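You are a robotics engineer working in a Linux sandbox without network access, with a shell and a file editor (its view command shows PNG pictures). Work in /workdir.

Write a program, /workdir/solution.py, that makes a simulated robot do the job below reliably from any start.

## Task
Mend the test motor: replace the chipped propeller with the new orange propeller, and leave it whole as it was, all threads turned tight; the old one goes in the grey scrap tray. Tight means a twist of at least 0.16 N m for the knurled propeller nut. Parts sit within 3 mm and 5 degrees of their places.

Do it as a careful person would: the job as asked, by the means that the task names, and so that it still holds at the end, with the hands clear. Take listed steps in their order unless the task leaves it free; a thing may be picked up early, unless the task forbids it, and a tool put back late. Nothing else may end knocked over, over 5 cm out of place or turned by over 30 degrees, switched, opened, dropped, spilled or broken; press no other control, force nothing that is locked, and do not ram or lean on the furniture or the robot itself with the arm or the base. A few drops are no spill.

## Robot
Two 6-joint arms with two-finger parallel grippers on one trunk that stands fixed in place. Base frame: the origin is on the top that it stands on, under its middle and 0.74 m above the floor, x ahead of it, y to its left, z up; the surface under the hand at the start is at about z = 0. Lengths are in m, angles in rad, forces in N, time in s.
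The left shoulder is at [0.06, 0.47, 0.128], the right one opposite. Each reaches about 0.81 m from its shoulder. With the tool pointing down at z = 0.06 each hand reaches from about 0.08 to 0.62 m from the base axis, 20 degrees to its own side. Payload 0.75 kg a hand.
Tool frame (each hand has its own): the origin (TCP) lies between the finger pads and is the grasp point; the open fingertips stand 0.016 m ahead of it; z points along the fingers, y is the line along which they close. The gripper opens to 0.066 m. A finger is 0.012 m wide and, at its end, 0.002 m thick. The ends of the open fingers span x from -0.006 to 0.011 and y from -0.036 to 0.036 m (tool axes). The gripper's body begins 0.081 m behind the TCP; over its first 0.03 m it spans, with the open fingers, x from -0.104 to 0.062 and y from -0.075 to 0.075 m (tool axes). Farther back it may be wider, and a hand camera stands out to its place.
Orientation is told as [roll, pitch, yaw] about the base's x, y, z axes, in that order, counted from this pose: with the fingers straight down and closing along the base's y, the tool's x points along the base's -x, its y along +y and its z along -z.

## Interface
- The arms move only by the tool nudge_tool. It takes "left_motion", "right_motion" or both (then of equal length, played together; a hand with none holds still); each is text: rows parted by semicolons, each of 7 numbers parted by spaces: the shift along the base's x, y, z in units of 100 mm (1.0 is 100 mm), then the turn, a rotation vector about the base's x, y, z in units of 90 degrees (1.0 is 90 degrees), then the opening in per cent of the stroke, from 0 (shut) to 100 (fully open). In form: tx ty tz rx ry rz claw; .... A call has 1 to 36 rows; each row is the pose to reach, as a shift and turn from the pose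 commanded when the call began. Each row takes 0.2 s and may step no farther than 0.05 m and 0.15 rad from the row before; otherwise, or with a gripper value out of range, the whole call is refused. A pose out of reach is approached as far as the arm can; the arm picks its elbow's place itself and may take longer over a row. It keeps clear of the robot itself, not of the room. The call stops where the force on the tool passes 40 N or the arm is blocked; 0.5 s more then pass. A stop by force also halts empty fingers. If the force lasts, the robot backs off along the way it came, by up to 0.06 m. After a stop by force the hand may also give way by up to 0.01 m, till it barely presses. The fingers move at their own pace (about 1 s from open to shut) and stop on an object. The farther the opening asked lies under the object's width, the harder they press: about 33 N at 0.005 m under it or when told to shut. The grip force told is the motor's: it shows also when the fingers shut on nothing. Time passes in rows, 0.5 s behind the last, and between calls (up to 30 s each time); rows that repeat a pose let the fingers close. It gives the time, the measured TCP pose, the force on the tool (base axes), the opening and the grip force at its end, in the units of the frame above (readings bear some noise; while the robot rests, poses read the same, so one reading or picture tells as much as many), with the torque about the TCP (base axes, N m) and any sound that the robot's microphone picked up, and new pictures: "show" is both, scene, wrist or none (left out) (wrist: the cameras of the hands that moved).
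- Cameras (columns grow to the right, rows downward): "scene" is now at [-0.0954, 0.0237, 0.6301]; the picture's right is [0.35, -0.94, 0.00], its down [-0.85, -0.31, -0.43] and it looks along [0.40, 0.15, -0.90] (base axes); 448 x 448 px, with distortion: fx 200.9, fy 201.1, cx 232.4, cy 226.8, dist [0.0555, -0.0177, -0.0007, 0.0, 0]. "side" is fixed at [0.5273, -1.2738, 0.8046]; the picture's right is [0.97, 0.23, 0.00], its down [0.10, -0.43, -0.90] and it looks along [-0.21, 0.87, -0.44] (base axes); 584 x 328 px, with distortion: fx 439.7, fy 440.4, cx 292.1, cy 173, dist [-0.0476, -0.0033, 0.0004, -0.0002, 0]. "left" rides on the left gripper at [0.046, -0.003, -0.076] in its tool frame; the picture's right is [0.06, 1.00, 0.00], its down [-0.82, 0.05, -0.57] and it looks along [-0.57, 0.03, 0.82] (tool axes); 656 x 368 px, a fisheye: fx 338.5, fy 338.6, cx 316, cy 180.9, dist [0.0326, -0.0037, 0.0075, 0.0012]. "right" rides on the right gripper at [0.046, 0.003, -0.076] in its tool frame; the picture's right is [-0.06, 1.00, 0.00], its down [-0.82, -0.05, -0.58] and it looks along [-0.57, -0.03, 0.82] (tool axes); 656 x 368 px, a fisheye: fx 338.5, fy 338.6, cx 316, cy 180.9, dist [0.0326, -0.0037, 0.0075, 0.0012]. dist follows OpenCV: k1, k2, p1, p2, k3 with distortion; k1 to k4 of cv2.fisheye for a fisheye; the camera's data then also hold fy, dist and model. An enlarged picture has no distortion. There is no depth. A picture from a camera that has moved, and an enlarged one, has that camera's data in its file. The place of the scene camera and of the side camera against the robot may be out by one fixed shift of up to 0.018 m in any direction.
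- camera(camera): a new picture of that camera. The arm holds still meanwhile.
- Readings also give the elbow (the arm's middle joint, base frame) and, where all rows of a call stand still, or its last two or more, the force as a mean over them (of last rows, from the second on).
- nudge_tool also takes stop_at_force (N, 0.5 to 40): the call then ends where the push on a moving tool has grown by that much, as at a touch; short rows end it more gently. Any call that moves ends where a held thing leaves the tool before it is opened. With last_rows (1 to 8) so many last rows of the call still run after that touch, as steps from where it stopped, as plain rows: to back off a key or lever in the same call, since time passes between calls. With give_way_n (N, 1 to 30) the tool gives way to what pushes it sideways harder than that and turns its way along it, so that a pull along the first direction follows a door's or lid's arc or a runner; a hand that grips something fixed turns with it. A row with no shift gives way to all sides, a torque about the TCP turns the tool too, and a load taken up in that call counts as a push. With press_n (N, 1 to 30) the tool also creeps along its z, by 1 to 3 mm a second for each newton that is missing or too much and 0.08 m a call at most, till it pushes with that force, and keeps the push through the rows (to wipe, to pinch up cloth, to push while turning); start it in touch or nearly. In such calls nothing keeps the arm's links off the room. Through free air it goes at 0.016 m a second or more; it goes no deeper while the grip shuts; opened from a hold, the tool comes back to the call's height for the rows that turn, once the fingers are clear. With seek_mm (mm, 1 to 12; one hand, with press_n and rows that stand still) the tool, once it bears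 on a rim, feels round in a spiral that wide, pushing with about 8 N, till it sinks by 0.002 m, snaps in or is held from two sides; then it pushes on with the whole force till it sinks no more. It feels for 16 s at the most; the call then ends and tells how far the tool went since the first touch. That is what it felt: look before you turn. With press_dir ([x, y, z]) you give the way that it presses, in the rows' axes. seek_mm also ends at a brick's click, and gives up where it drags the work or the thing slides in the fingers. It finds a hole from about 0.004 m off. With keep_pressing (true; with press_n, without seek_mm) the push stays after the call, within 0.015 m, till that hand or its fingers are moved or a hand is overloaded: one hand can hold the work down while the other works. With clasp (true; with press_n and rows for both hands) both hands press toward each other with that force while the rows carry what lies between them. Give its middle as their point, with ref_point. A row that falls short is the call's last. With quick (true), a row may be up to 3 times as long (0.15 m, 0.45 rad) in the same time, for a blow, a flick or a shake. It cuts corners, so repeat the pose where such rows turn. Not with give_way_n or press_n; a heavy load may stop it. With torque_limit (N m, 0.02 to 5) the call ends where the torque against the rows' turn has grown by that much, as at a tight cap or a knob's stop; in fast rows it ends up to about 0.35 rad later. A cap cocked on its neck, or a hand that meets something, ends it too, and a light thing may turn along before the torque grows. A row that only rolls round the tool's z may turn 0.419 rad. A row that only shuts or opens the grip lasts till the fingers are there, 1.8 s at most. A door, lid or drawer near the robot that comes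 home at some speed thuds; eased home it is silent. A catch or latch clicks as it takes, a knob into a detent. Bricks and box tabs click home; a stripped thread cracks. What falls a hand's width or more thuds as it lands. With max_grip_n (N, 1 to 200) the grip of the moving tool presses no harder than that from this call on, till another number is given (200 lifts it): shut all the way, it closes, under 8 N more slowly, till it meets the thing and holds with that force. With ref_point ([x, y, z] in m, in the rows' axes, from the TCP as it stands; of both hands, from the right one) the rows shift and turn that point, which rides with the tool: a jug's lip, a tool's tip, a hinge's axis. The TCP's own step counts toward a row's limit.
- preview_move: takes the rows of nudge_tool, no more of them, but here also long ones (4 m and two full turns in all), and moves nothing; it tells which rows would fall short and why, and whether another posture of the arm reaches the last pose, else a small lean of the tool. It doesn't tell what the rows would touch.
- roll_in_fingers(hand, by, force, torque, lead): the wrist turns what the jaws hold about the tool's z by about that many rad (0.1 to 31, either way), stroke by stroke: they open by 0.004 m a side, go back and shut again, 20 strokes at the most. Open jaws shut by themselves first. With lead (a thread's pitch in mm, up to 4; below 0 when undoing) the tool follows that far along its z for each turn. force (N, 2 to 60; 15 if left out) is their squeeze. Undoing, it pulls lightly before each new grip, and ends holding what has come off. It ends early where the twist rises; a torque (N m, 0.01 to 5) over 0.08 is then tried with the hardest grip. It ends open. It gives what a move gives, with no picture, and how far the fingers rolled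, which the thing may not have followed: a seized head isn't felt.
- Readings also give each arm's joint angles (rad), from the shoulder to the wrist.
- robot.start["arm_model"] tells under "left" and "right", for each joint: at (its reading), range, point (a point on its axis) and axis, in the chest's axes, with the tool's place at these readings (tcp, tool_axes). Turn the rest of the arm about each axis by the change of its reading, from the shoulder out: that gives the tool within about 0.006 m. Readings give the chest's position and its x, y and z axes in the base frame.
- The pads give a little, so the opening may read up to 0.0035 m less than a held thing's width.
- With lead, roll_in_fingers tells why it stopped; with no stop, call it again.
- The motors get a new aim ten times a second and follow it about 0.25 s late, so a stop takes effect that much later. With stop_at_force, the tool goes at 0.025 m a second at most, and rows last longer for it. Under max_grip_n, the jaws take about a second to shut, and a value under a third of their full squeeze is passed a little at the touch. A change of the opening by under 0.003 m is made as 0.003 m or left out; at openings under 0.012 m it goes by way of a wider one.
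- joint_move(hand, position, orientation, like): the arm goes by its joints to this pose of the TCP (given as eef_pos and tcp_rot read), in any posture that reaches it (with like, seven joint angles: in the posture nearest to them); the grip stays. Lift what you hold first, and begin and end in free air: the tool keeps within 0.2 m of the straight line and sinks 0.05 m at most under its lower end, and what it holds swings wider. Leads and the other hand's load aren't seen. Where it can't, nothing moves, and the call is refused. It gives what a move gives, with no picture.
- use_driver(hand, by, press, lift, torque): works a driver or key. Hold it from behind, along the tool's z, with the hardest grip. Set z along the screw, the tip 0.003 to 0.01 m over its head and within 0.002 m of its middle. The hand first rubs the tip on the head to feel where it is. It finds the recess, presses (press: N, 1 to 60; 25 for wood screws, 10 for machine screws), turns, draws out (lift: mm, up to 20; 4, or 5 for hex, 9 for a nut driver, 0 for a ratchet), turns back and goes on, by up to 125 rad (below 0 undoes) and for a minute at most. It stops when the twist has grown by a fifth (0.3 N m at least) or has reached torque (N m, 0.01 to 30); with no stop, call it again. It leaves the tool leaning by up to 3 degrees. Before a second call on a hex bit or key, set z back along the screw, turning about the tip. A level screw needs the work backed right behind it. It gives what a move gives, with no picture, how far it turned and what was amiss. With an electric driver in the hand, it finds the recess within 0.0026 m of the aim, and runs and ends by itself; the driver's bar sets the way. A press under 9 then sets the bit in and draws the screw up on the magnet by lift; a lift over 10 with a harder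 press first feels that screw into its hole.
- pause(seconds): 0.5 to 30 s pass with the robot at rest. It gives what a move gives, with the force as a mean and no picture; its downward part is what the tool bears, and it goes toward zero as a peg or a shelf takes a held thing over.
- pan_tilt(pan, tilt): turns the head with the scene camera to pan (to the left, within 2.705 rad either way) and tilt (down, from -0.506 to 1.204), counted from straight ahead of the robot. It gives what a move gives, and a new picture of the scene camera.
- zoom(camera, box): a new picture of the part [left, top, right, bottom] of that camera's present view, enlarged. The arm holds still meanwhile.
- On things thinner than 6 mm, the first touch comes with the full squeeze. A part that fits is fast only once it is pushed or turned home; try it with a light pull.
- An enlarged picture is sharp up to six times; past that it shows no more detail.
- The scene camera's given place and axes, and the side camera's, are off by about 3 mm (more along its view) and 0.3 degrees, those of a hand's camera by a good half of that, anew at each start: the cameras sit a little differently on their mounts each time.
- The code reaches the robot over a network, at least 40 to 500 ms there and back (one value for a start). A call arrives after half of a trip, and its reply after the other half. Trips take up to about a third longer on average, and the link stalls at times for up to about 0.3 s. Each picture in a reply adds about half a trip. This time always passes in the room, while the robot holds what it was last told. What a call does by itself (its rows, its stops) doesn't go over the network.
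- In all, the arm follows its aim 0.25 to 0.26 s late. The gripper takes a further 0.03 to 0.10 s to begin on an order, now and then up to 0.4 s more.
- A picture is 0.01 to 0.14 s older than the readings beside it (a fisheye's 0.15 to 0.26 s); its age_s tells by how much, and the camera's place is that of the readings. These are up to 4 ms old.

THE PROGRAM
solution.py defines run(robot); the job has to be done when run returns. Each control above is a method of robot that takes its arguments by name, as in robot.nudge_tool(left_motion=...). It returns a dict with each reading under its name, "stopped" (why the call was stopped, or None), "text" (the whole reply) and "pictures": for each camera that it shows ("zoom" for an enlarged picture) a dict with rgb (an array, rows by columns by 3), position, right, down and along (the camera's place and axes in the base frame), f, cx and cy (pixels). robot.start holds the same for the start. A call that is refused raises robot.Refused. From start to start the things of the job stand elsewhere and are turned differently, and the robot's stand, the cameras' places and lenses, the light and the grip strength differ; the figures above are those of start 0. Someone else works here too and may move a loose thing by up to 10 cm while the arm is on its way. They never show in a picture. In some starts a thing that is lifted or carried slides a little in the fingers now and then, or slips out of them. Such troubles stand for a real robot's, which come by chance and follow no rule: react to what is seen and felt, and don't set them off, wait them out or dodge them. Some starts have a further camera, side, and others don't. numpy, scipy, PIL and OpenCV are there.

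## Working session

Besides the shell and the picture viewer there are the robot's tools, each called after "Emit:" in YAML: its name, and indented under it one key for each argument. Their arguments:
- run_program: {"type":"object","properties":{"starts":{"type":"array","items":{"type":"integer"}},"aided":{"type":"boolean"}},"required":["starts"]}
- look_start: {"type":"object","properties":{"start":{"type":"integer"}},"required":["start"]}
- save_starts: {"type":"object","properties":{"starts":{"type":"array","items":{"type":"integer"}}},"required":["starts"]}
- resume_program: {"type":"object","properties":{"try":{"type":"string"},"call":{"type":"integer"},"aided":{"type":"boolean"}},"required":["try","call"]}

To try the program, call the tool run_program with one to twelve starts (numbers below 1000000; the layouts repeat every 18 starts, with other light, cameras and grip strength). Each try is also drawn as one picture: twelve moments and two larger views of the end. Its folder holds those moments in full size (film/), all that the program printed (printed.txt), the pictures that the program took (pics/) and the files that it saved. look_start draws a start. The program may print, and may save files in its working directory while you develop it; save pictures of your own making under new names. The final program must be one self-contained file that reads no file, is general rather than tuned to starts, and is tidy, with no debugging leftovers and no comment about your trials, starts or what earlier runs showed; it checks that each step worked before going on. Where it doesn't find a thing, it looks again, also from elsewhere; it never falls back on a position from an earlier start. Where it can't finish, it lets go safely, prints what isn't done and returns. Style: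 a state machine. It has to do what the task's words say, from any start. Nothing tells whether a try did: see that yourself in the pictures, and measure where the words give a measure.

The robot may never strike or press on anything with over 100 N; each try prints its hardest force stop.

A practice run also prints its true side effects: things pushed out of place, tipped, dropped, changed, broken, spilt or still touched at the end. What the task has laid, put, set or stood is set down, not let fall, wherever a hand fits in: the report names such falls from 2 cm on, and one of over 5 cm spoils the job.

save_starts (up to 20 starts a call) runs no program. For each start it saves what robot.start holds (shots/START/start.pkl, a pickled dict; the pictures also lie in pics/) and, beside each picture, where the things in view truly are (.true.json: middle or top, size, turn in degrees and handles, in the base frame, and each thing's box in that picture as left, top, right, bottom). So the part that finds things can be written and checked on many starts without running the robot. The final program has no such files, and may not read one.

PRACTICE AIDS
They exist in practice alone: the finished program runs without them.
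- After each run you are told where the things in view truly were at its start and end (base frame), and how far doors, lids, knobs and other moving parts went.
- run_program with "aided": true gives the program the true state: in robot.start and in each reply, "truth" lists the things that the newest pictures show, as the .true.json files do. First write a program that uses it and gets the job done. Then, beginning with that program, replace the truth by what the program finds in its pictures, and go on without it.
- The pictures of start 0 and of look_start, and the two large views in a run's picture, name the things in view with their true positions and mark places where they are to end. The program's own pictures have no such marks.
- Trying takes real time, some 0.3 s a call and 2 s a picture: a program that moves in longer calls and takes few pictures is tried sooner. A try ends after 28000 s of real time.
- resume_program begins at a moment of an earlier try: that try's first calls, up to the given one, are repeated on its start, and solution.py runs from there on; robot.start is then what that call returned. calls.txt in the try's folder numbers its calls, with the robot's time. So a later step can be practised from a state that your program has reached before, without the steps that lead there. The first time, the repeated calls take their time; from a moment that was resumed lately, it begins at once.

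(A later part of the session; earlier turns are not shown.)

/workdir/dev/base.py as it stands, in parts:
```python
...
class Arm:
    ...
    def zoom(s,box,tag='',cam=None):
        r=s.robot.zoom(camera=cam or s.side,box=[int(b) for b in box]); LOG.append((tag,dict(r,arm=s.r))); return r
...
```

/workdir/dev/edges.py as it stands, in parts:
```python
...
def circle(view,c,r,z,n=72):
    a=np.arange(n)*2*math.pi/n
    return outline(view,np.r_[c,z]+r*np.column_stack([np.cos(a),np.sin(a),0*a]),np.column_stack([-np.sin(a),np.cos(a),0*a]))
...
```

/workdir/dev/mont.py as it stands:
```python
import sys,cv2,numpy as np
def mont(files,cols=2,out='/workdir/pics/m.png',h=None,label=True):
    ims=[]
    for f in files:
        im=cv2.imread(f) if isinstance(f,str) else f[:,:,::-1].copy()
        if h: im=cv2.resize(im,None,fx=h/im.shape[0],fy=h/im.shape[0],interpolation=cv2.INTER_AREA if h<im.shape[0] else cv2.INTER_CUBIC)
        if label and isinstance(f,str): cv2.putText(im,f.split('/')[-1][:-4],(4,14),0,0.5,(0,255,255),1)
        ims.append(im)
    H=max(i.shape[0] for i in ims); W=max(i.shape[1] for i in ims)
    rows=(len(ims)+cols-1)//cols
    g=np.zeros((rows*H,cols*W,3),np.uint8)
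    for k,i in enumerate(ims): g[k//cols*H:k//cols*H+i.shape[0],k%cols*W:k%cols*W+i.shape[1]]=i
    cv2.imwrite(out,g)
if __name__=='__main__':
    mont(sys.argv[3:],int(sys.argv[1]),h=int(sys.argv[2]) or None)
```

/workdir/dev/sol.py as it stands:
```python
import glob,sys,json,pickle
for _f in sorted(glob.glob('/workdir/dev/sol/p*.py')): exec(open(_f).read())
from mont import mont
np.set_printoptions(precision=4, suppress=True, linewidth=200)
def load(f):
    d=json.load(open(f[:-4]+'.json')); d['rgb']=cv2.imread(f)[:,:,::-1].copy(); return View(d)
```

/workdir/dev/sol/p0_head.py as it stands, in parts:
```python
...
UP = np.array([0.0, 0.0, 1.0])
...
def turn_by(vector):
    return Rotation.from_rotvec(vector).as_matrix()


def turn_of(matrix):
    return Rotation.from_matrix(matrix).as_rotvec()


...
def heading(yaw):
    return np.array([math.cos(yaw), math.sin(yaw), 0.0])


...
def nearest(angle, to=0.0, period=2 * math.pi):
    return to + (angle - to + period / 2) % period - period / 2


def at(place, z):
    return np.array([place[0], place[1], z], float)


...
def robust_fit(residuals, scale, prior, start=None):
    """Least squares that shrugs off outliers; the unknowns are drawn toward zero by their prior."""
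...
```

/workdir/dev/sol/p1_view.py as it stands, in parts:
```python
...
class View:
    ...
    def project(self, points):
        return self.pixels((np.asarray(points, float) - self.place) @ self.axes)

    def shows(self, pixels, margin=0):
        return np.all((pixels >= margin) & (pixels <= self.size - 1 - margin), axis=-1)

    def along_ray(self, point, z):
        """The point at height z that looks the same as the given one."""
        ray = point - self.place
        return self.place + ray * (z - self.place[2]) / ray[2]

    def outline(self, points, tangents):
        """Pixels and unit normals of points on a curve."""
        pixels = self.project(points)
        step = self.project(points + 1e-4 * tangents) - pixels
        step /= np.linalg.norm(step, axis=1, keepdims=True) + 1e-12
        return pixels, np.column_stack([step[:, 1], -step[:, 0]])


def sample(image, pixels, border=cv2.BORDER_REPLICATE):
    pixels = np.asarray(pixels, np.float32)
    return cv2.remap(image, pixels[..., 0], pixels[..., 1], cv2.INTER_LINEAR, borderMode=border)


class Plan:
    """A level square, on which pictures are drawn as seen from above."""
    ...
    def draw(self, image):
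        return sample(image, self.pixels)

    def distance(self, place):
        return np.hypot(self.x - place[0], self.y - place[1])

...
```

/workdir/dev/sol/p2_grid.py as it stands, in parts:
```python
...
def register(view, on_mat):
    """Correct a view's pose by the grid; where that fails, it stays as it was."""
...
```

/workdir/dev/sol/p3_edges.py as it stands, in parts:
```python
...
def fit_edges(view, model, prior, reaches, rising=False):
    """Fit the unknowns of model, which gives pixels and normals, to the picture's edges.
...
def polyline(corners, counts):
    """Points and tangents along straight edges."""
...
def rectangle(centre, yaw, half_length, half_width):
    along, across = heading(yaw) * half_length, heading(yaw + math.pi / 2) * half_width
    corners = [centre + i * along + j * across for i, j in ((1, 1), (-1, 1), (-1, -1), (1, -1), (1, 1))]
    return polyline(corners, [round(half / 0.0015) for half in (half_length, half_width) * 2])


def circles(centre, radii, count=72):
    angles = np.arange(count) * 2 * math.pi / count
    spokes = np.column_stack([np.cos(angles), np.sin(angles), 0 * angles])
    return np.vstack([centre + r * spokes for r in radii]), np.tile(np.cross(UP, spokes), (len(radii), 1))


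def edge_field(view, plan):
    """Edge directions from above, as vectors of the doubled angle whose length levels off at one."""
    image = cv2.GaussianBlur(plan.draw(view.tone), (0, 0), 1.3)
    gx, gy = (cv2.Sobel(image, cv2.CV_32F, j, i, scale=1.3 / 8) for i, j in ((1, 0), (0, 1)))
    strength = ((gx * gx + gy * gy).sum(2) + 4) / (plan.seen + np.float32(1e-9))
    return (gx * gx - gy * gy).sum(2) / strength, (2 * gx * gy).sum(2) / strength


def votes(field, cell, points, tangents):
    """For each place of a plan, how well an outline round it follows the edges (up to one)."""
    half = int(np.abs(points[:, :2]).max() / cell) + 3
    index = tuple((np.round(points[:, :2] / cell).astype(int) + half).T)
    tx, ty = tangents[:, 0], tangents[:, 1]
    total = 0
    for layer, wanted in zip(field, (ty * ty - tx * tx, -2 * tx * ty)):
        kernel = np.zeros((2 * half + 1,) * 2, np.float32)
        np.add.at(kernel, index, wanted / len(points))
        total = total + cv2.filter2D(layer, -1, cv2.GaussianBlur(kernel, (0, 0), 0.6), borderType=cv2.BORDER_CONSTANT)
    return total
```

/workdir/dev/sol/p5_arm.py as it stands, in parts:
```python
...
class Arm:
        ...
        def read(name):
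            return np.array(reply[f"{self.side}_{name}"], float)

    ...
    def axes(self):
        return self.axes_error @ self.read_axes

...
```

Emit:
run_program:
  starts: [37,39,40,45,47,53]
  aided: true

```text
start 37: the program crashed; ended at 16 s after 10 calls; force stops 0; side effects: none; picture: runs/032_start37/film.png
truly, at the start (base frame, m): motor test stand middle [0.273, 0.125, 0.061], turned -114.0 degrees; orange propeller middle [0.361, 0.307, 0.006], turned -30.0 degrees; white spinner cone middle [0.273, 0.125, 0.115], turned -114.0 degrees; chipped propeller middle [0.277, 0.134, 0.083], turned -114.0 degrees; scrap top [0.241, -0.099, 0.004], turned -62.0 degrees; red plug middle [0.378, -0.493, 0.006], turned -90.0 degrees; white plug middle [0.374, -0.447, 0.006], turned -90.0 degrees; white plug middle [0.374, -0.343, 0.006], turned -90.0 degrees; purple hard-case pack middle [0.472, -0.625, 0.028], turned -90.0 degrees; white lead middle [0.279, -0.395, 0.002]; yellow plug middle [0.355, -0.29, 0.006], turned -90.0 degrees; yellow supply lead middle [0.316, -0.251, 0.003]; leaflet middle [0.621, 0.043, 0.133], turned -93.0 degrees
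truly, at the end (base frame, m): motor test stand middle [0.273, 0.125, 0.061], turned -114.0 degrees; orange propeller middle [0.361, 0.307, 0.006], turned -30.0 degrees; white spinner cone middle [0.273, 0.125, 0.115], turned -114.0 degrees; chipped propeller middle [0.277, 0.134, 0.083], turned -114.0 degrees; scrap top [0.241, -0.099, 0.004], turned -62.0 degrees; red plug middle [0.378, -0.493, 0.006], turned -90.0 degrees; white plug middle [0.374, -0.447, 0.006], turned -90.0 degrees; white plug middle [0.374, -0.343, 0.006], turned -90.0 degrees; purple hard-case pack middle [0.472, -0.625, 0.028], turned -90.0 degrees; white lead middle [0.279, -0.395, 0.002]; yellow plug middle [0.355, -0.29, 0.006], turned -90.0 degrees; yellow supply lead middle [0.316, -0.251, 0.003]; leaflet middle [0.621, 0.043, 0.133], turned -93.0 degrees
Traceback (most recent call last):
  File "solution.py", line 559, in run
    tr=T['grey scrap tray']; Q=at(tr['centre'],0.14); y=nearest(math.radians(tr['yaw']+90),0,math.pi)
       ~^^^^^^^^^^^^^^^^^^^
KeyError: 'grey scrap tray'

start 39: the program crashed; ended at 13 s after 10 calls; force stops 0; side effects: none; picture: runs/032_start39/film.png
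truly, at the start (base frame, m): motor test stand middle [0.255, 0.153, 0.061], turned -86.0 degrees; orange propeller middle [0.361, 0.317, 0.006], turned 153.0 degrees; white spinner cone middle [0.255, 0.153, 0.115], turned -86.0 degrees; chipped propeller middle [0.254, 0.163, 0.083], turned -86.0 degrees; scrap top [0.226, -0.038, 0.004], turned -87.0 degrees; white plug middle [0.324, -0.447, 0.006], turned -90.0 degrees; red plug middle [0.328, -0.493, 0.006], turned -90.0 degrees; purple hard-case pack middle [0.422, -0.625, 0.028], turned -90.0 degrees; white plug middle [0.324, -0.343, 0.006], turned -90.0 degrees; white lead middle [0.229, -0.395, 0.002]; yellow plug middle [0.305, -0.29, 0.006], turned -90.0 degrees; yellow supply lead middle [0.266, -0.251, 0.003]
truly, at the end (base frame, m): motor test stand middle [0.255, 0.153, 0.061], turned -86.0 degrees; orange propeller middle [0.361, 0.317, 0.006], turned 153.0 degrees; white spinner cone middle [0.255, 0.153, 0.115], turned -86.0 degrees; chipped propeller middle [0.254, 0.163, 0.083], turned -86.0 degrees; scrap top [0.226, -0.038, 0.004], turned -87.0 degrees; white plug middle [0.324, -0.447, 0.006], turned -90.0 degrees; red plug middle [0.328, -0.493, 0.006], turned -90.0 degrees; purple hard-case pack middle [0.422, -0.625, 0.028], turned -90.0 degrees; white plug middle [0.324, -0.343, 0.006], turned -90.0 degrees; white lead middle [0.229, -0.395, 0.002]; yellow plug middle [0.305, -0.29, 0.006], turned -90.0 degrees; yellow supply lead middle [0.266, -0.251, 0.003]; leaflet middle [0.591, 0.054, 0.133], turned -88.0 degrees; grey scrap tray middle [0.226, -0.038, 0.011], turned -87.0 degrees
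Traceback (most recent call last):
  File "solution.py", line 559, in run
    tr=T['grey scrap tray']; Q=at(tr['centre'],0.14); y=nearest(math.radians(tr['yaw']+90),0,math.pi)
       ~^^^^^^^^^^^^^^^^^^^
KeyError: 'grey scrap tray'

start 40: the program crashed; ended at 16 s after 11 calls; force stops 0; side effects: none; picture: runs/032_start40/film.png
truly, at the start (base frame, m): motor test stand middle [0.431, 0.086, 0.061], turned -88.0 degrees; orange propeller middle [0.457, 0.284, 0.006], turned -99.0 degrees; white spinner cone middle [0.431, 0.086, 0.115], turned -88.0 degrees; chipped propeller middle [0.431, 0.096, 0.083], turned -88.0 degrees; scrap top [0.287, -0.06, 0.004], turned -97.0 degrees; grey scrap tray middle [0.287, -0.06, 0.011], turned -97.0 degrees; yellow supply lead middle [0.316, -0.251, 0.003]; yellow plug middle [0.355, -0.29, 0.006], turned -90.0 degrees; leaflet middle [0.636, -0.004, 0.133], turned -87.0 degrees; white plug middle [0.374, -0.343, 0.006], turned -90.0 degrees; white lead middle [0.279, -0.395, 0.002]
truly, at the end (base frame, m): motor test stand middle [0.431, 0.086, 0.061], turned -88.0 degrees; orange propeller middle [0.457, 0.284, 0.006], turned -99.0 degrees; white spinner cone middle [0.431, 0.086, 0.115], turned -88.0 degrees; chipped propeller middle [0.431, 0.096, 0.083], turned -88.0 degrees; scrap top [0.287, -0.06, 0.004], turned -97.0 degrees; white lead middle [0.279, -0.395, 0.002]; white plug middle [0.374, -0.447, 0.006], turned -90.0 degrees; red plug middle [0.378, -0.493, 0.006], turned -90.0 degrees; white plug middle [0.374, -0.343, 0.006], turned -90.0 degrees; yellow plug middle [0.355, -0.29, 0.006], turned -90.0 degrees; yellow supply lead middle [0.316, -0.251, 0.003]; leaflet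 middle [0.636, -0.004, 0.133], turned -87.0 degrees; purple hard-case pack middle [0.472, -0.625, 0.028], turned -90.0 degrees; grey scrap tray middle [0.287, -0.06, 0.011], turned -97.0 degrees
Traceback (most recent call last):
  File "solution.py", line 559, in run
    tr=T['grey scrap tray']; Q=at(tr['centre'],0.14); y=nearest(math.radians(tr['yaw']+90),0,math.pi)
       ~^^^^^^^^^^^^^^^^^^^
KeyError: 'grey scrap tray'

start 45: the program ran to its end; ended at 33 s after 17 calls; force stops 0; side effects: none; picture: runs/032_start45/film.png
truly, at the start (base frame, m): motor test stand middle [0.444, 0.047, 0.061], turned -98.0 degrees; orange propeller middle [0.198, 0.113, 0.006], turned 167.0 degrees; white spinner cone middle [0.444, 0.047, 0.115], turned -98.0 degrees; chipped propeller middle [0.446, 0.056, 0.083], turned -98.0 degrees; scrap top [0.294, -0.122, 0.004], turned -88.0 degrees; grey scrap tray middle [0.294, -0.122, 0.011], turned -88.0 degrees; yellow supply lead middle [0.316, -0.25, 0.003]; yellow plug middle [0.355, -0.29, 0.006], turned -90.0 degrees; white plug middle [0.375, -0.343, 0.006], turned -90.0 degrees; leaflet middle [0.653, 0.069, 0.133], turned -90.0 degrees; white lead middle [0.279, -0.395, 0.002]; white plug middle [0.375, -0.447, 0.006], turned -90.0 degrees
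truly, at the end (base frame, m): motor test stand middle [0.444, 0.047, 0.061], turned -98.0 degrees; orange propeller middle [0.198, 0.113, 0.006], turned 167.0 degrees; white spinner cone middle [0.444, 0.047, 0.115], turned -98.0 degrees; chipped propeller middle [0.446, 0.056, 0.083], turned -98.0 degrees; scrap top [0.294, -0.122, 0.004], turned -88.0 degrees; grey scrap tray middle [0.294, -0.122, 0.011], turned -88.0 degrees; yellow supply lead middle [0.316, -0.25, 0.003]; yellow plug middle [0.355, -0.29, 0.006], turned -90.0 degrees; white plug middle [0.375, -0.343, 0.006], turned -90.0 degrees; white lead middle [0.279, -0.395, 0.002]; white plug middle [0.375, -0.447, 0.006], turned -90.0 degrees; red plug middle [0.378, -0.493, 0.006], turned -90.0 degrees; purple hard-case pack middle [0.472, -0.625, 0.028], turned -90.0 degrees; leaflet middle [0.653, 0.069, 0.133], turned -90.0 degrees

start 47: the program crashed; ended at 16 s after 10 calls; force stops 0; side effects: none; picture: runs/032_start47/film.png
truly, at the start (base frame, m): motor test stand middle [0.344, 0.16, 0.061], turned -71.0 degrees; orange propeller middle [0.367, 0.332, 0.006], turned -1.0 degrees; white spinner cone middle [0.344, 0.16, 0.115], turned -71.0 degrees; chipped propeller middle [0.341, 0.169, 0.083], turned -71.0 degrees; scrap top [0.292, 0.012, 0.004], turned -91.0 degrees; purple hard-case pack middle [0.472, -0.525, 0.028], turned -90.0 degrees; red plug middle [0.378, -0.393, 0.006], turned -90.0 degrees; white plug middle [0.374, -0.347, 0.006], turned -90.0 degrees; white lead middle [0.279, -0.295, 0.002]; white plug middle [0.374, -0.243, 0.006], turned -90.0 degrees; yellow plug middle [0.355, -0.19, 0.006], turned -90.0 degrees; leaflet middle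 [0.623, 0.198, 0.133], turned -91.0 degrees; yellow supply lead middle [0.316, -0.151, 0.003]; green receiver battery middle [0.358, -0.85, 0.015], turned -6.0 degrees; orange receiver middle [0.258, -0.85, 0.009], turned -170.0 degrees
truly, at the end (base frame, m): motor test stand middle [0.344, 0.16, 0.061], turned -71.0 degrees; orange propeller middle [0.367, 0.332, 0.006], turned -1.0 degrees; white spinner cone middle [0.344, 0.16, 0.115], turned -71.0 degrees; chipped propeller middle [0.341, 0.169, 0.083], turned -71.0 degrees; scrap top [0.292, 0.012, 0.004], turned -91.0 degrees; purple hard-case pack middle [0.472, -0.525, 0.028], turned -90.0 degrees; red plug middle [0.378, -0.393, 0.006], turned -90.0 degrees; white plug middle [0.374, -0.347, 0.006], turned -90.0 degrees; white lead middle [0.279, -0.295, 0.002]; white plug middle [0.374, -0.243, 0.006], turned -90.0 degrees; leaflet middle [0.623, 0.198, 0.133], turned -91.0 degrees; yellow plug middle [0.355, -0.19, 0.006], turned -90.0 degrees; grey scrap tray middle [0.292, 0.012, 0.011], turned -91.0 degrees; yellow supply lead middle [0.316, -0.151, 0.003]; green receiver battery middle [0.358, -0.85, 0.015], turned -6.0 degrees; orange receiver middle [0.258, -0.85, 0.009], turned -170.0 degrees
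Traceback (most recent call last):
  File "solution.py", line 559, in run
    tr=T['grey scrap tray']; Q=at(tr['centre'],0.14); y=nearest(math.radians(tr['yaw']+90),0,math.pi)
       ~^^^^^^^^^^^^^^^^^^^
KeyError: 'grey scrap tray'

start 53: the program crashed; ended at 17 s after 11 calls; force stops 0; side effects: none; picture: runs/032_start53/film.png
truly, at the start (base frame, m): motor test stand middle [0.265, 0.255, 0.061], turned -146.0 degrees; orange propeller middle [0.412, 0.281, 0.006], turned 99.0 degrees; white spinner cone middle [0.265, 0.255, 0.115], turned -146.0 degrees; chipped propeller middle [0.273, 0.26, 0.083], turned -146.0 degrees; scrap top [0.342, 0.029, 0.004], turned -102.0 degrees; purple hard-case pack middle [0.472, -0.525, 0.028], turned -90.0 degrees; red plug middle [0.378, -0.393, 0.006], turned -90.0 degrees; white plug middle [0.374, -0.347, 0.006], turned -90.0 degrees; white lead middle [0.279, -0.295, 0.002]; white plug middle [0.374, -0.243, 0.006], turned -90.0 degrees; yellow plug middle [0.355, -0.19, 0.006], turned -90.0 degrees; yellow supply lead middle [0.316, -0.151, 0.003]; green receiver battery middle [0.358, -0.85, 0.015], turned -6.0 degrees
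truly, at the end (base frame, m): motor test stand middle [0.265, 0.255, 0.061], turned -146.0 degrees; orange propeller middle [0.412, 0.281, 0.006], turned 99.0 degrees; white spinner cone middle [0.265, 0.255, 0.115], turned -146.0 degrees; chipped propeller middle [0.273, 0.26, 0.083], turned -146.0 degrees; scrap top [0.342, 0.029, 0.004], turned -102.0 degrees; purple hard-case pack middle [0.472, -0.525, 0.028], turned -90.0 degrees; red plug middle [0.378, -0.393, 0.006], turned -90.0 degrees; white plug middle [0.374, -0.347, 0.006], turned -90.0 degrees; leaflet middle [0.617, 0.147, 0.133], turned -90.0 degrees; white lead middle [0.279, -0.295, 0.002]; white plug middle [0.374, -0.243, 0.006], turned -90.0 degrees; grey scrap tray middle [0.342, 0.029, 0.011], turned -102.0 degrees; yellow plug middle [0.355, -0.19, 0.006], turned -90.0 degrees; yellow supply lead middle [0.316, -0.151, 0.003]; green receiver battery middle [0.358, -0.85, 0.015], turned -6.0 degrees
Traceback (most recent call last):
  File "solution.py", line 559, in run
    tr=T['grey scrap tray']; Q=at(tr['centre'],0.14); y=nearest(math.radians(tr['yaw']+90),0,math.pi)
       ~^^^^^^^^^^^^^^^^^^^
KeyError: 'grey scrap tray'
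```

```bash
cd /workdir; ls runs/032_start53/pics/; python3 dev/mont.py 4 280 $(for s in 37 39 40 45 47 53; do ls runs/032_start$s/pics/*_left.png | sed -n '2p;3p'; done) $(ls runs/032_start45/pics/*_left.png | tail -1)
```

```text
000_left.json
000_left.png
000_right.json
000_right.png
000_scene.json
000_scene.png
000_side.json
000_side.png
003_scene.json
003_scene.png
004_zoom.json
004_zoom.png
005_zoom.json
005_zoom.png
009_left.json
009_left.png
013_left.json
013_left.png
```

View /workdir/pics/m.png

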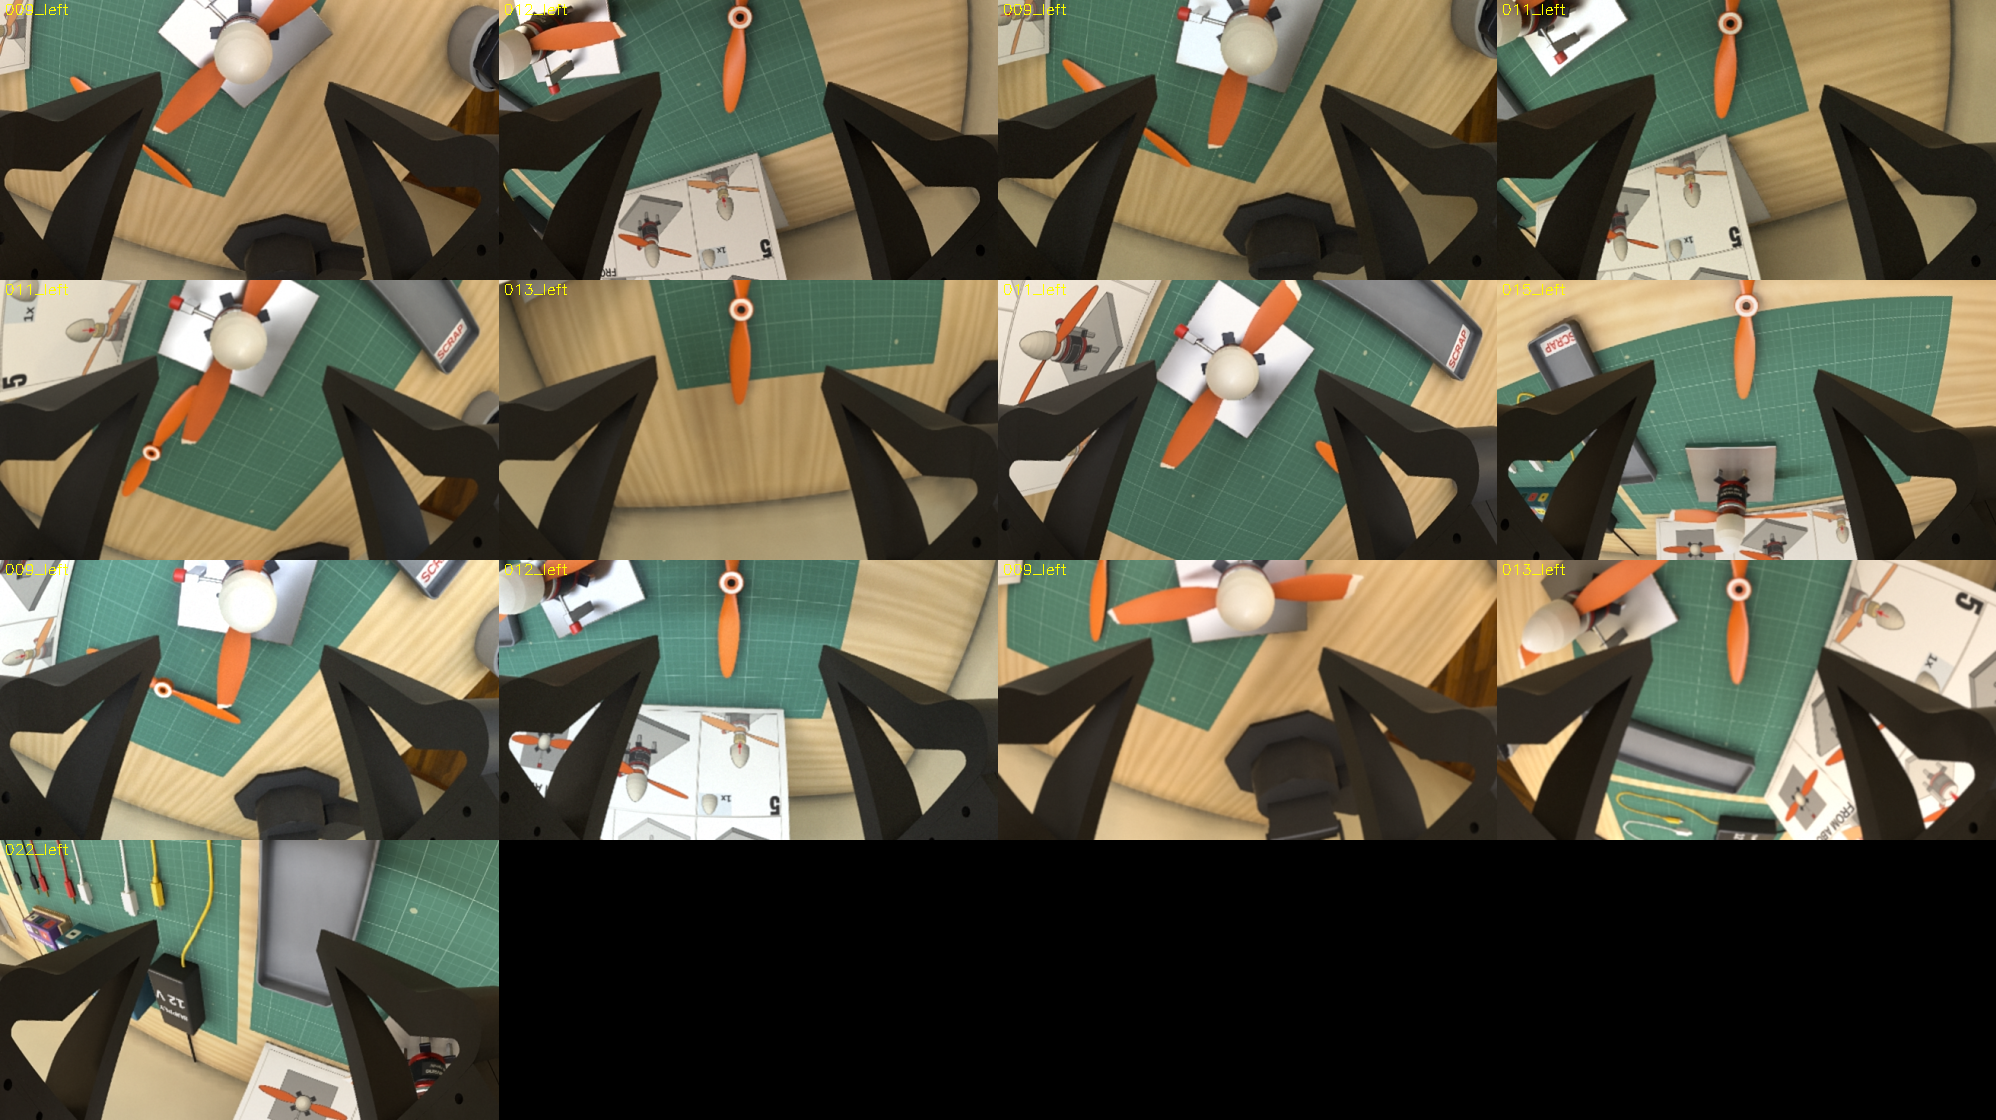

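```bash
cd /workdir/dev; cat > sol/p4_find.py <<'E'
# ---------------------------------------------------------------- finding things

PLATE_HALF, PLATE_TOP = 0.0635, 0.012
BLADE_HEIGHT, SHAFT_TIP = 0.083, 0.122
TRAY_HALVES, TRAY_RIM, TRAY_FLOOR = (0.134, 0.0415), 0.022, 0.004
SPINNER_SHAPE = np.array([[0.0, 0.0192], [0.01, 0.0192], [0.02, 0.018], [0.03, 0.015], [0.04, 0.0095], [0.046, 0.004], [0.048, 0.0]])
FINGER_SHAPE = np.array([[11.4, 43.6, 0.6], [8.9, 33, 17.4], [-1.3, 33, 17.4], [-6.3, 33, -12.1]]) / 1000


def orangeness(rgb):
    r, g, b = cv2.split(cv2.GaussianBlur(rgb.astype(np.float32), (0, 0), 0.7) + 4)
    return np.clip((r / g - 1.42) / 0.2, 0, 1) * (g > 1.1 * b) * (r > 60)


def greyness(rgb):
    r, g, b = cv2.split(cv2.GaussianBlur(rgb.astype(np.float32), (0, 0), 1.0) + 4)
    return ((r > 0.85 * g) & (r < 1.55 * b)).astype(np.float32)


def finger_offset(view, place, axes):
    """Where the open fingers show, in the tool's axes, against where they should; and how well they fit."""
    def model(x):
        sides = []
        for side in (1, -1):
            points, tangents = polyline(FINGER_SHAPE * [1, side, 1], (25, 25, 35))
            sides.append(view.outline(place + (points + x) @ axes.T, -side * tangents @ axes.T))
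        return tuple(np.vstack(part) for part in zip(*sides))

    return fit_edges(view, model, [0.003] * 3, (12, 6, 3, 2), rising=True)


def find_rectangle(view, guess, span, halves, yaws, cell):
    """The best level, grey rectangle near a guess: its middle, its yaw and the share of its edges that shows."""
    plan = Plan(view, guess, span + math.hypot(*halves) + 5 * cell, cell)
    field, grey, found = edge_field(view, plan), plan.draw(greyness(view.rgb)), []
    for yaw in yaws:
        inside = np.vstack([rectangle(np.zeros(3), yaw, halves[0] - k, halves[1] - k)[0] for k in (0.008, 0.02)])
        score = votes(field, cell, *rectangle(np.zeros(3), yaw, *halves)) + 0.3 * mean_over(grey, cell, inside)
        found.append((*plan.best(np.where(plan.distance(guess) <= span, score, -1)), yaw))
    middle, _, yaw = max(found, key=lambda entry: entry[1])
    x, share = fit_edges(view, lambda x: view.outline(*rectangle(middle + at(x, 0), yaw + x[2], *halves)),
                         [0.005, 0.005, 0.05], (5, 3, 2))
    return middle + at(x, 0), yaw + x[2], share


def blade_points(yaw, radii):
    return np.outer(np.r_[radii, -np.asarray(radii)], heading(yaw))


def blade_direction(view, hub):
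    """The yaw of the blades round a hub, and how fully orange they show along it."""
    radii, yaws = np.arange(0.035, 0.09, 0.002), np.radians(np.arange(0, 180, 0.5))
    pixels = view.project(hub + np.array([blade_points(yaw, radii) for yaw in yaws]))
    orange = (sample(orangeness(view.rgb), pixels) * view.shows(pixels)).mean(1)
    turns = nearest(yaws - yaws[orange.argmax()], 0, math.pi)
    weight = np.maximum(orange - 0.4 * orange.max(), 1e-9) * (np.abs(turns) < 0.35)
    return yaws[orange.argmax()] + weight @ turns / weight.sum(), float(orange.max())


def propeller_candidates(view, guess, span, count=5):
    """Middles of the long orange things on the table, the likeliest first."""
    plan = Plan(view, guess, span + 0.15, 0.002)
    orange, score = plan.draw(orangeness(view.rgb)) * plan.seen, -1
    for yaw in np.radians(np.arange(0, 180, 3)):
        blades = blade_points(yaw, np.arange(0.02, 0.112, 0.002))
        beside = heading(yaw + math.pi / 2) * 0.02
        around = np.vstack([blades + beside, blades - beside, np.tile(blade_points(yaw, np.arange(0.12, 0.14, 0.002)), (5, 1))])
        score = np.maximum(score, mean_over(orange, plan.cell, blades) - mean_over(orange, plan.cell, around))
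    score = np.where(plan.distance(guess) <= span, score, -1)
    for _ in range(count):
        place, best = plan.best(score)
        if best > 0.3:
            yield place
        score[plan.distance(place) < 0.06] = -1


def ring_votes(view, radii, guess, span, cell):
    plan = Plan(view, guess, span + max(radii) + 5 * cell, cell)
    score = votes(edge_field(view, plan), cell, *circles(np.zeros(3), radii, 360))
    return plan.best(np.where(plan.distance(guess) <= span, score, -1))


def find_ring(view, radii, guess, span, slack=0.0, cell=0.00025):
    """The middle of a level ring near a guess whose height is known within slack, and how well it fits."""
    heights = guess[2] + 0.002 * np.arange(-round(slack / 0.002), round(slack / 0.002) + 1)
    middle, score = max((ring_votes(view, radii, view.along_ray(guess, z), span, cell) for z in heights),
                        key=lambda entry: entry[1])
    reach = max(2, round(0.0005 * view.focal[0] / np.linalg.norm(middle - view.place)))
    x, _ = fit_edges(view, lambda x: view.outline(*circles(middle + x, radii)),
                     [0.003, 0.003, max(slack, 1e-5)], (reach + 1, reach))
    return middle + x, score


def spinner_outline(view, top, tilt=np.zeros(3)):
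    """Pixels and outward normals of the outline of a spinner with its point at top."""
    depth = SPINNER_SHAPE[-1, 0]
    surface = np.vstack([circles(UP * (z - depth), [r], 90)[0] for z, r in SPINNER_SHAPE])
    pixels = view.project(top + surface @ turn_by(tilt).T)
    normals = circles(np.zeros(3), [1.0], 90)[0][:, :2]
    return pixels[(pixels @ normals.T).argmax(0)], normals


E
python3 - <<'E'
s=open('/workdir/dev/sol/p3_edges.py').read()
i=s.index('def votes(')
s=s[:i]+'''def mean_over(layer, cell, points, weights=1.0):
    """For each place of a plan, the weighted mean of a layer over points laid round that place."""
    half = int(np.abs(points[:, :2]).max() / cell) + 3
    kernel = np.zeros((2 * half + 1,) * 2, np.float32)
    np.add.at(kernel, tuple((np.round(points[:, :2] / cell).astype(int) + half).T), weights / len(points))
    return cv2.filter2D(np.float32(layer), -1, cv2.GaussianBlur(kernel, (0, 0), 0.6), borderType=cv2.BORDER_CONSTANT)


def votes(field, cell, points, tangents):
    """For each place of a plan, how well an outline round it follows the edges (up to one)."""
    x, y = tangents[:, 0], tangents[:, 1]
    return mean_over(field[0], cell, points, y * y - x * x) + mean_over(field[1], cell, points, -2 * x * y)


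'''
open('/workdir/dev/sol/p3_edges.py','w').write(s)
E
cat > b6.py <<'E'
exec(open('sol.py').read())
import time
def truth(k):
    return {o['name']:o for f in glob.glob(f'../shots/{k%18}/pics/*.true.json') for o in json.load(open(f))['things']}
for k in (37,39,40,45,47,53):
    d=f'../runs/032_start{k}/pics/'; Z=sorted(glob.glob(d+'*_zoom.png')); T=truth(k)
    v,z=load(Z[0]),load(Z[1]); p0,R0=z.place,z.axes; t=time.time()
    ok=register(z,lambda x,y:y>-0.05); print(k,'zoom reg',ok,np.round((z.place-p0)*1000,1),np.round(np.degrees(turn_of(z.axes@R0.T)),2),end=' ')
    w=load(Z[0]); p0,R0=w.place,w.axes
    ok=register(w,lambda x,y:y>-0.05); print('wide reg',ok,np.round((w.place-p0)*1000,1),np.round(np.degrees(turn_of(w.axes@R0.T)),2))
    S,y,sh=find_rectangle(v,np.array([0.34,0.14,PLATE_TOP]),0.26,(PLATE_HALF,)*2,np.radians(np.arange(0,90,4)),0.002)
    st=T['motor test stand']; b,o=blade_direction(v,at(S,BLADE_HEIGHT))
    print('  stand',np.round((S-st['centre'])[:2]*1000,1),round(math.degrees(nearest(y-math.radians(st['yaw']),0,math.pi/2)),1),round(sh,2),'blade',round(math.degrees(nearest(b-math.radians(st['yaw']),0,math.pi)),1),round(o,2),round(time.time()-t,1))
    C,y,sh=find_rectangle(v,np.array([0.28,0.0,TRAY_RIM]),0.26,TRAY_HALVES,np.radians(np.arange(0,180,2.5)),0.002)
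    st=T['scrap']; print('  tray',np.round((C-st['top'])[:2]*1000,1),round(math.degrees(nearest(y-math.radians(st['yaw']+90),0,math.pi)),1),round(sh,2),round(time.time()-t,1))
    st=T['orange propeller']
    for c in propeller_candidates(v,np.array([0.34,0.2,0.006]),0.3):
        p,s=find_ring(v,(0.0074,0.0111),at(c,0.012),0.02,cell=0.0007); b,o=blade_direction(v,at(p,0.006))
        print('  prop',np.round((c-st['centre'])[:2]*1000),np.round((p-st['centre'])[:2]*1000,1),round(s,2),round(math.degrees(nearest(b-math.radians(st['yaw']),0,math.pi)),1),round(o,2),round(time.time()-t,1))
E
python3 b6.py
```

```text
37 zoom reg True [19.7 -8.2  0.3] [0.27 0.21 0.14] wide reg True [ 17.8 -11.1  -1.2] [0.43 0.04 0.24]
  stand [-0.9 -0.2] 0.9 0.76 blade 0.2 0.89 0.9
  tray [-1.5  1.2] -0.3 0.89 2.3
  prop [ 1. -1.] [-1.6 -1.9] 0.97 0.3 1.0 3.2
  prop [ -35. -159.] [ -50.2 -173. ] 0.22 -84.3 0.79 3.2
  prop [ 23. -57.] [ 22.9 -47.8] 0.25 88.6 0.59 3.2
  prop [ 95. -47.] [ 84.4 -55.5] 0.44 -4.5 0.5 3.2
  prop [-113.   61.] [-112.5   46.7] 0.23 12.4 0.5 3.2
39 zoom reg True [ 19.  -12.2   1.5] [-0.15  0.05 -0.11] wide reg True [ 18.3 -11.2   2.3] [-0.25  0.04 -0.18]
  stand [-3.2  9.6] 0.1 0.71 blade -0.4 0.9 0.8
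  tray [-2.5 11.6] -0.3 0.81 2.1
  prop [-3.  9.] [-3.6  8.7] 0.96 0.2 1.0 2.9
  prop [ -61. -129.] [ -71. -145.] 0.25 -59.6 0.71 2.9
  prop [-77.  -1.] [-73.3 -22.5] 0.22 -56.0 0.71 3.0
  prop [115. -51.] [112.8 -36.2] 0.21 9.4 0.5 3.0
  prop [-115.   71.] [-118.4   63.1] 0.15 3.5 0.5 3.0
40 zoom reg True [ 24.  -10.5   2.3] [-0.09 -0.15 -0.15] wide reg True [ 24.  -11.7   1.9] [-0.02 -0.16 -0.13]
  stand [-13.3   7.6] 0.0 0.75 blade -0.9 0.89 0.9
  tray [-8.9 10.1] -0.3 0.79 2.2
  prop [-13.   8.] [-14.9   7.1] 0.97 -0.5 1.0 3.0
  prop [  31. -176.] [  20.1 -177.6] 0.24 11.4 0.53 3.0
  prop [ -25. -108.] [-33.6 -96.3] 0.33 -4.1 0.5 3.0
  prop [ 31. -46.] [ 23.9 -66.3] 0.16 14.3 0.5 3.1
  prop [ 11. 138.] [ 14.  115.4] 0.07 -8.7 0.5 3.1
45 zoom reg True [-24.4  -7.1   2.7] [ 0.04 -0.23 -0.34] wide reg True [-23.6  -7.4   3.2] [ 0.03 -0.14 -0.35]
  stand [-15.8   5.4] -0.0 0.73 blade -0.7 0.89 0.9
  tray [-12.2   6.2] 0.7 0.81 2.2
  prop [-14.   3.] [-13.2   2.7] 0.94 -0.1 1.0 3.1
  prop [302. -53.] [291.6 -51.6] 0.25 -81.3 0.5 3.1
  prop [322.  75.] [314.4  74.6] 0.28 -79.2 0.5 3.1
  prop [116. -23.] [104.4 -14.6] 0.2 8.1 0.5 3.1
  prop [-124.   37.] [-120.9   23.3] 0.18 3.9 0.5 3.1
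47 zoom reg True [ 19.1 -12.3   3.8] [ 0.29 -0.1  -0.11] wide reg True [ 18.4 -11.3   3.5] [ 0.19 -0.15 -0.15]
  stand [-18.3   0.1] 0.2 0.56 blade -5.6 0.49 0.8
  tray [-5.1  6.8] -0.0 0.77 2.1
  prop [-9.  4.] [-9.4  1.9] 0.96 0.7 1.0 3.0
  prop [  27. -144.] [  16.8 -141. ] 0.24 -70.0 0.99 3.0
  prop [ 255. -162.] [ 258.7 -156.5] 0.18 73.0 0.88 3.0
  prop [ 241. -254.] [ 230.1 -250.8] 0.49 86.2 0.36 3.0
  prop [-121.   12.] [-115.1    0.3] 0.32 2.3 0.5 3.0
53 zoom reg True [ 5.7 -6.7  1.8] [ 0.03 -0.46 -0.09] wide reg True [ 5.6 -7.3  1.8] [ 0.05 -0.45 -0.08]
  stand [ 2.4 -0.6] 0.1 0.82 blade -0.3 0.73 0.8
  tray [-1.9  2.8] -1.1 0.76 2.1
  prop [2. 1.] [-1.2  0. ] 0.96 0.7 0.78 3.0
  prop [-92.  11.] [-95.5  -7.7] 0.21 -70.9 0.57 3.0
  prop [ 212. -173.] [ 205.1 -155.9] 0.18 -14.3 0.48 3.0
  prop [-8. 61.] [ 4.5 54.9] 0.27 -10.7 0.31 3.0
  prop [-20. 129.] [-27.1 120.6] 0.14 5.7 0.5 3.0
```

```bash
cd /workdir/dev; cat > b7.py <<'E'
exec(open('sol.py').read())
def draw(im,uv,col=(255,0,255),k=1):
    for u in uv*k+(k-1)/2:
        if np.all(np.abs(u)<5000): cv2.circle(im,(int(round(u[0])),int(round(u[1]))),0 if k==1 else 1,col,-1)
ims=[]
for f in ['../runs/032_start47/pics/004_zoom.png','../runs/027_start19/pics/005_zoom.png','../runs/027_start23/pics/005_zoom.png','../runs/027_start27/pics/006_zoom.png']:
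    import os
    if not os.path.exists(f): f=sorted(glob.glob(os.path.dirname(f)+'/*zoom.png'))[0 if '47' in f else 1]
    v=load(f); ok=register(v,lambda x,y:y>-0.05)
    S,y,sh=find_rectangle(v,np.array([0.36,0.1,PLATE_TOP]),0.15,(PLATE_HALF,)*2,np.radians(np.arange(0,90,4)),0.002)
    print(ok,S,sh)
    k=4 if '47' in f else 2
    im=cv2.resize(v.rgb,None,fx=k,fy=k,interpolation=cv2.INTER_CUBIC)
    draw(im,v.outline(*rectangle(S,y,PLATE_HALF,PLATE_HALF))[0],k=k); draw(im,spinner_outline(v,at(S,0.139))[0],k=k)
    c=(v.project(at(S,0.07))*k).astype(int); ims.append(im[max(0,c[1]-300):c[1]+300,max(0,c[0]-250):c[0]+250])
mont(ims,4)
E
python3 b7.py
```

```text
True [0.3595 0.1544 0.012 ] 0.7023809523809523
True [0.2495 0.1193 0.012 ] 0.5892857142857143
True [0.3652 0.0428 0.012 ] 0.47619047619047616
False [0.4296 0.047  0.012 ] 0.43452380952380953
```

View /workdir/pics/m.png

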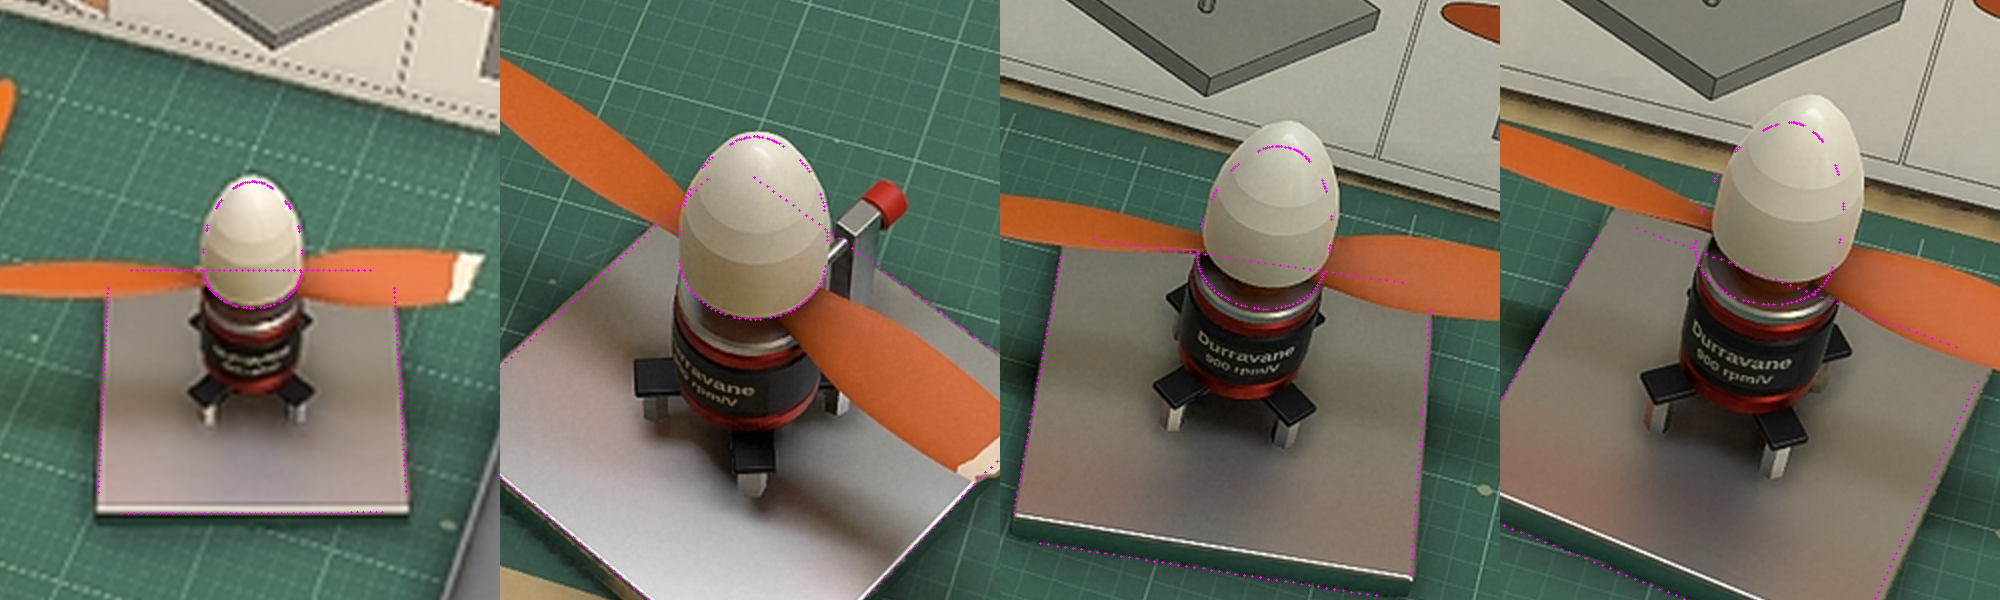

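```bash
cd /workdir/dev; python3 - <<'E'
s=open('/workdir/dev/sol/p4_find.py').read()
i=s.index('def find_rectangle('); j=s.index('def blade_points')
s=s[:i]+'''def find_rectangle(view, guess, span, halves, yaws, cell, solid=False):
    """The best level, grey rectangle near a guess: its middle, its yaw and the share of its edges that shows.

    Of a solid one, the lower edges that face the camera count as well.
    """
    def edges(middle, yaw):
        points, tangents = rectangle(middle, yaw, *halves)
        facing = (np.cross(tangents, UP) * (view.place - points)).sum(1) > 0.15 * view.place[2]
        lower = facing & solid
        return np.vstack([points, points[lower] * [1, 1, 0]]), np.vstack([tangents, tangents[lower]])

    plan = Plan(view, guess, span + math.hypot(*halves) + 0.02, cell)
    field, grey, found = edge_field(view, plan), plan.draw(greyness(view.rgb)), []
    for yaw in yaws:
        inside = np.vstack([rectangle(np.zeros(3), yaw, halves[0] - k, halves[1] - k)[0] for k in (0.008, 0.02)])
        points, tangents = edges(guess, yaw)
        score = votes(field, cell, view.along_ray(points, guess[2]) - guess, tangents) + 0.3 * mean_over(grey, cell, inside)
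        found.append((*plan.best(np.where(plan.distance(guess) <= span, score, -1)), yaw))
    middle, _, yaw = max(found, key=lambda entry: entry[1])
    points, tangents = edges(middle, yaw)

    def model(x):
        turn = turn_by(x[2] * UP).T
        return view.outline((points - middle) @ turn + middle + at(x, 0), tangents @ turn)

    x, share = fit_edges(view, model, [0.005, 0.005, 0.05], (5, 3, 2))
    return middle + at(x, 0), yaw + x[2], share


def find_plate(view, guess, span, yaw=None):
    """The middle and yaw of the stand's plate, and the share of its edges that shows."""
    halves, guess = (PLATE_HALF, PLATE_HALF), at(guess, PLATE_TOP)
    if yaw is None:
        guess, yaw, _ = find_rectangle(view, guess, span, halves, np.radians(np.arange(0, 90, 4)), 0.002, True)
        span = 0.02
    return find_rectangle(view, guess, span, halves, yaw + np.radians(np.arange(-6, 7, 1.5)), 0.001, True)


'''+s[j:]
open('/workdir/dev/sol/p4_find.py','w').write(s)
s=open('/workdir/dev/sol/p1_view.py').read()
s=s.replace('''    def along_ray(self, point, z):
        """The point at height z that looks the same as the given one."""
        ray = point - self.place
        return self.place + ray * (z - self.place[2]) / ray[2]
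''','''    def along_ray(self, points, z):
        """The points at height z that look the same as the given ones."""
        rays = points - self.place
        return self.place + rays * (z - self.place[2]) / rays[..., 2:]
''')
open('/workdir/dev/sol/p1_view.py','w').write(s)
E
cat > b8.py <<'E'
exec(open('sol.py').read())
F=[sorted(glob.glob(f'../runs/027_start{k}/pics/*zoom.png'))[1] for k in (19,23)]
F+=[sorted(glob.glob(f'../runs/032_start{k}/pics/*left.png'))[1] for k in (37,39,40,45,47,53)]
F+=[glob.glob(f'../runs/010_start0/pics/{n}*left.png')[0] for n in ('006','017','042','045')]
V=[]
for f in F:
    v=load(f); p0,R0=v.place,v.axes; ok=register(v,lambda x,y:y>-0.05)
    g=v.along_ray(v.place+v.axes[:,2],0.012) if 'zoom' in f else v.place
    S,y,sh=find_plate(v,g,0.15)
    top=at(S,0.139)
    x,s=fit_edges(v,lambda x:spinner_outline(v,top+x),[0.003,0.003,0.003],(8,4,2))
    print(f[8:],ok,np.round((v.place-p0)*1000),S,round(sh,2),'spinner',np.round(x*1000,1),round(s,2))
    if ok: V.append((v,top))
Z=np.array([0,0.008,0.016,0.022,0.028,0.034,0.039,0.043,0.046,0.0475,0.048])
r=np.interp(Z,*SPINNER_SHAPE.T); r[0:3]=0.0193
for it in range(3):
    SPINNER_SHAPE=np.column_stack([Z,r]); E=[]
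    for v,top in V:
        uv,n=spinner_outline(v,top); img=cv2.GaussianBlur(v.tone,(0,0),0.8); t=np.arange(-7,7.1,0.5)
        a=sample(img,uv[:,None]+t[None,:,None]*n[:,None]); g=np.linalg.norm(a[:,4:]-a[:,:-4],axis=2); t=t[2:-2]
        k=(g*np.exp(-0.5*(t/4)**2)).argmax(1); E.append((uv+t[k][:,None]*n,(g.max(1)>8)&v.shows(uv,8)))
    def res(x):
        global SPINNER_SHAPE
        SPINNER_SHAPE=np.column_stack([Z,r+np.r_[x,0]]); out=[]
        for (v,top),(e,ok) in zip(V,E):
            uv,n=spinner_outline(v,top); out.append(((uv-e)*n).sum(1)[ok])
        return np.concatenate(out)
    x,left=robust_fit(res,1.0,[0.0005]*(len(Z)-1)); r=r+np.r_[x,0]; print(np.round(r*1000,2),np.median(np.abs(left)))
E
python3 b8.py
```

```text
027_start19/pics/005_zoom.png True [-24. -12.   4.] [0.2498 0.1204 0.012 ] 0.48 spinner [-5.1 -2.8  8.7] 0.73
027_start23/pics/005_zoom.png True [ -8. -17.   6.] [0.3731 0.044  0.012 ] 0.53 spinner [-5.7 -1.3  7.9] 0.9
032_start37/pics/009_left.png True [17. -5.  0.] [0.2897 0.1208 0.012 ] 0.36 spinner [ 0.4 -1.2  3.7] 0.69
032_start39/pics/009_left.png True [18. -4.  2.] [0.2718 0.1486 0.012 ] 0.45 spinner [ 0.3 -0.9  3.9] 0.63
032_start40/pics/011_left.png True [15. -2.  0.] [0.4479 0.0818 0.012 ] 0.51 spinner [ 0.3 -1.2  3.7] 0.66
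032_start45/pics/011_left.png True [12. -8.  3.] [0.4613 0.0413 0.012 ] 0.66 spinner [ 0.1 -0.4  4.4] 0.71
032_start47/pics/009_left.png True [19. -4. -1.] [0.3611 0.1556 0.012 ] 0.4 spinner [-0.  -1.1  2.7] 0.73
032_start53/pics/009_left.png True [17. -2. -1.] [0.2817 0.2506 0.012 ] 0.3 spinner [ 0.8 -2.1  5.5] 0.5
010_start0/pics/006_left.png True [22.  6.  1.] [0.3415 0.0786 0.012 ] 0.51 spinner [0.8 1.2 2.5] 0.69
010_start0/pics/017_left.png True [21.  6.  1.] [0.3416 0.0787 0.012 ] 0.45 spinner [0.6 0.9 2.1] 0.64
010_start0/pics/042_left.png True [20.  7.  1.] [0.2952 0.0257 0.012 ] 0.21 spinner [-0.2 -0.2 -1. ] 0.18
010_start0/pics/045_left.png True [21.  7.  1.] [0.3041 0.0053 0.012 ] 0.27 spinner [ 1.  -1.7 -0.2] 0.1
[19.9  19.3  19.32 17.4  15.87 12.8  10.3   8.09  4.    1.    0.  ] 0.6272128650454438
[20.04 19.3  19.32 17.4  15.9  12.8  10.53  8.39  4.    1.    0.  ] 0.7462682184881633
[20.05 19.3  19.32 17.4  15.9  12.8  10.41  8.41  4.    1.    0.  ] 0.5280068954053252
```

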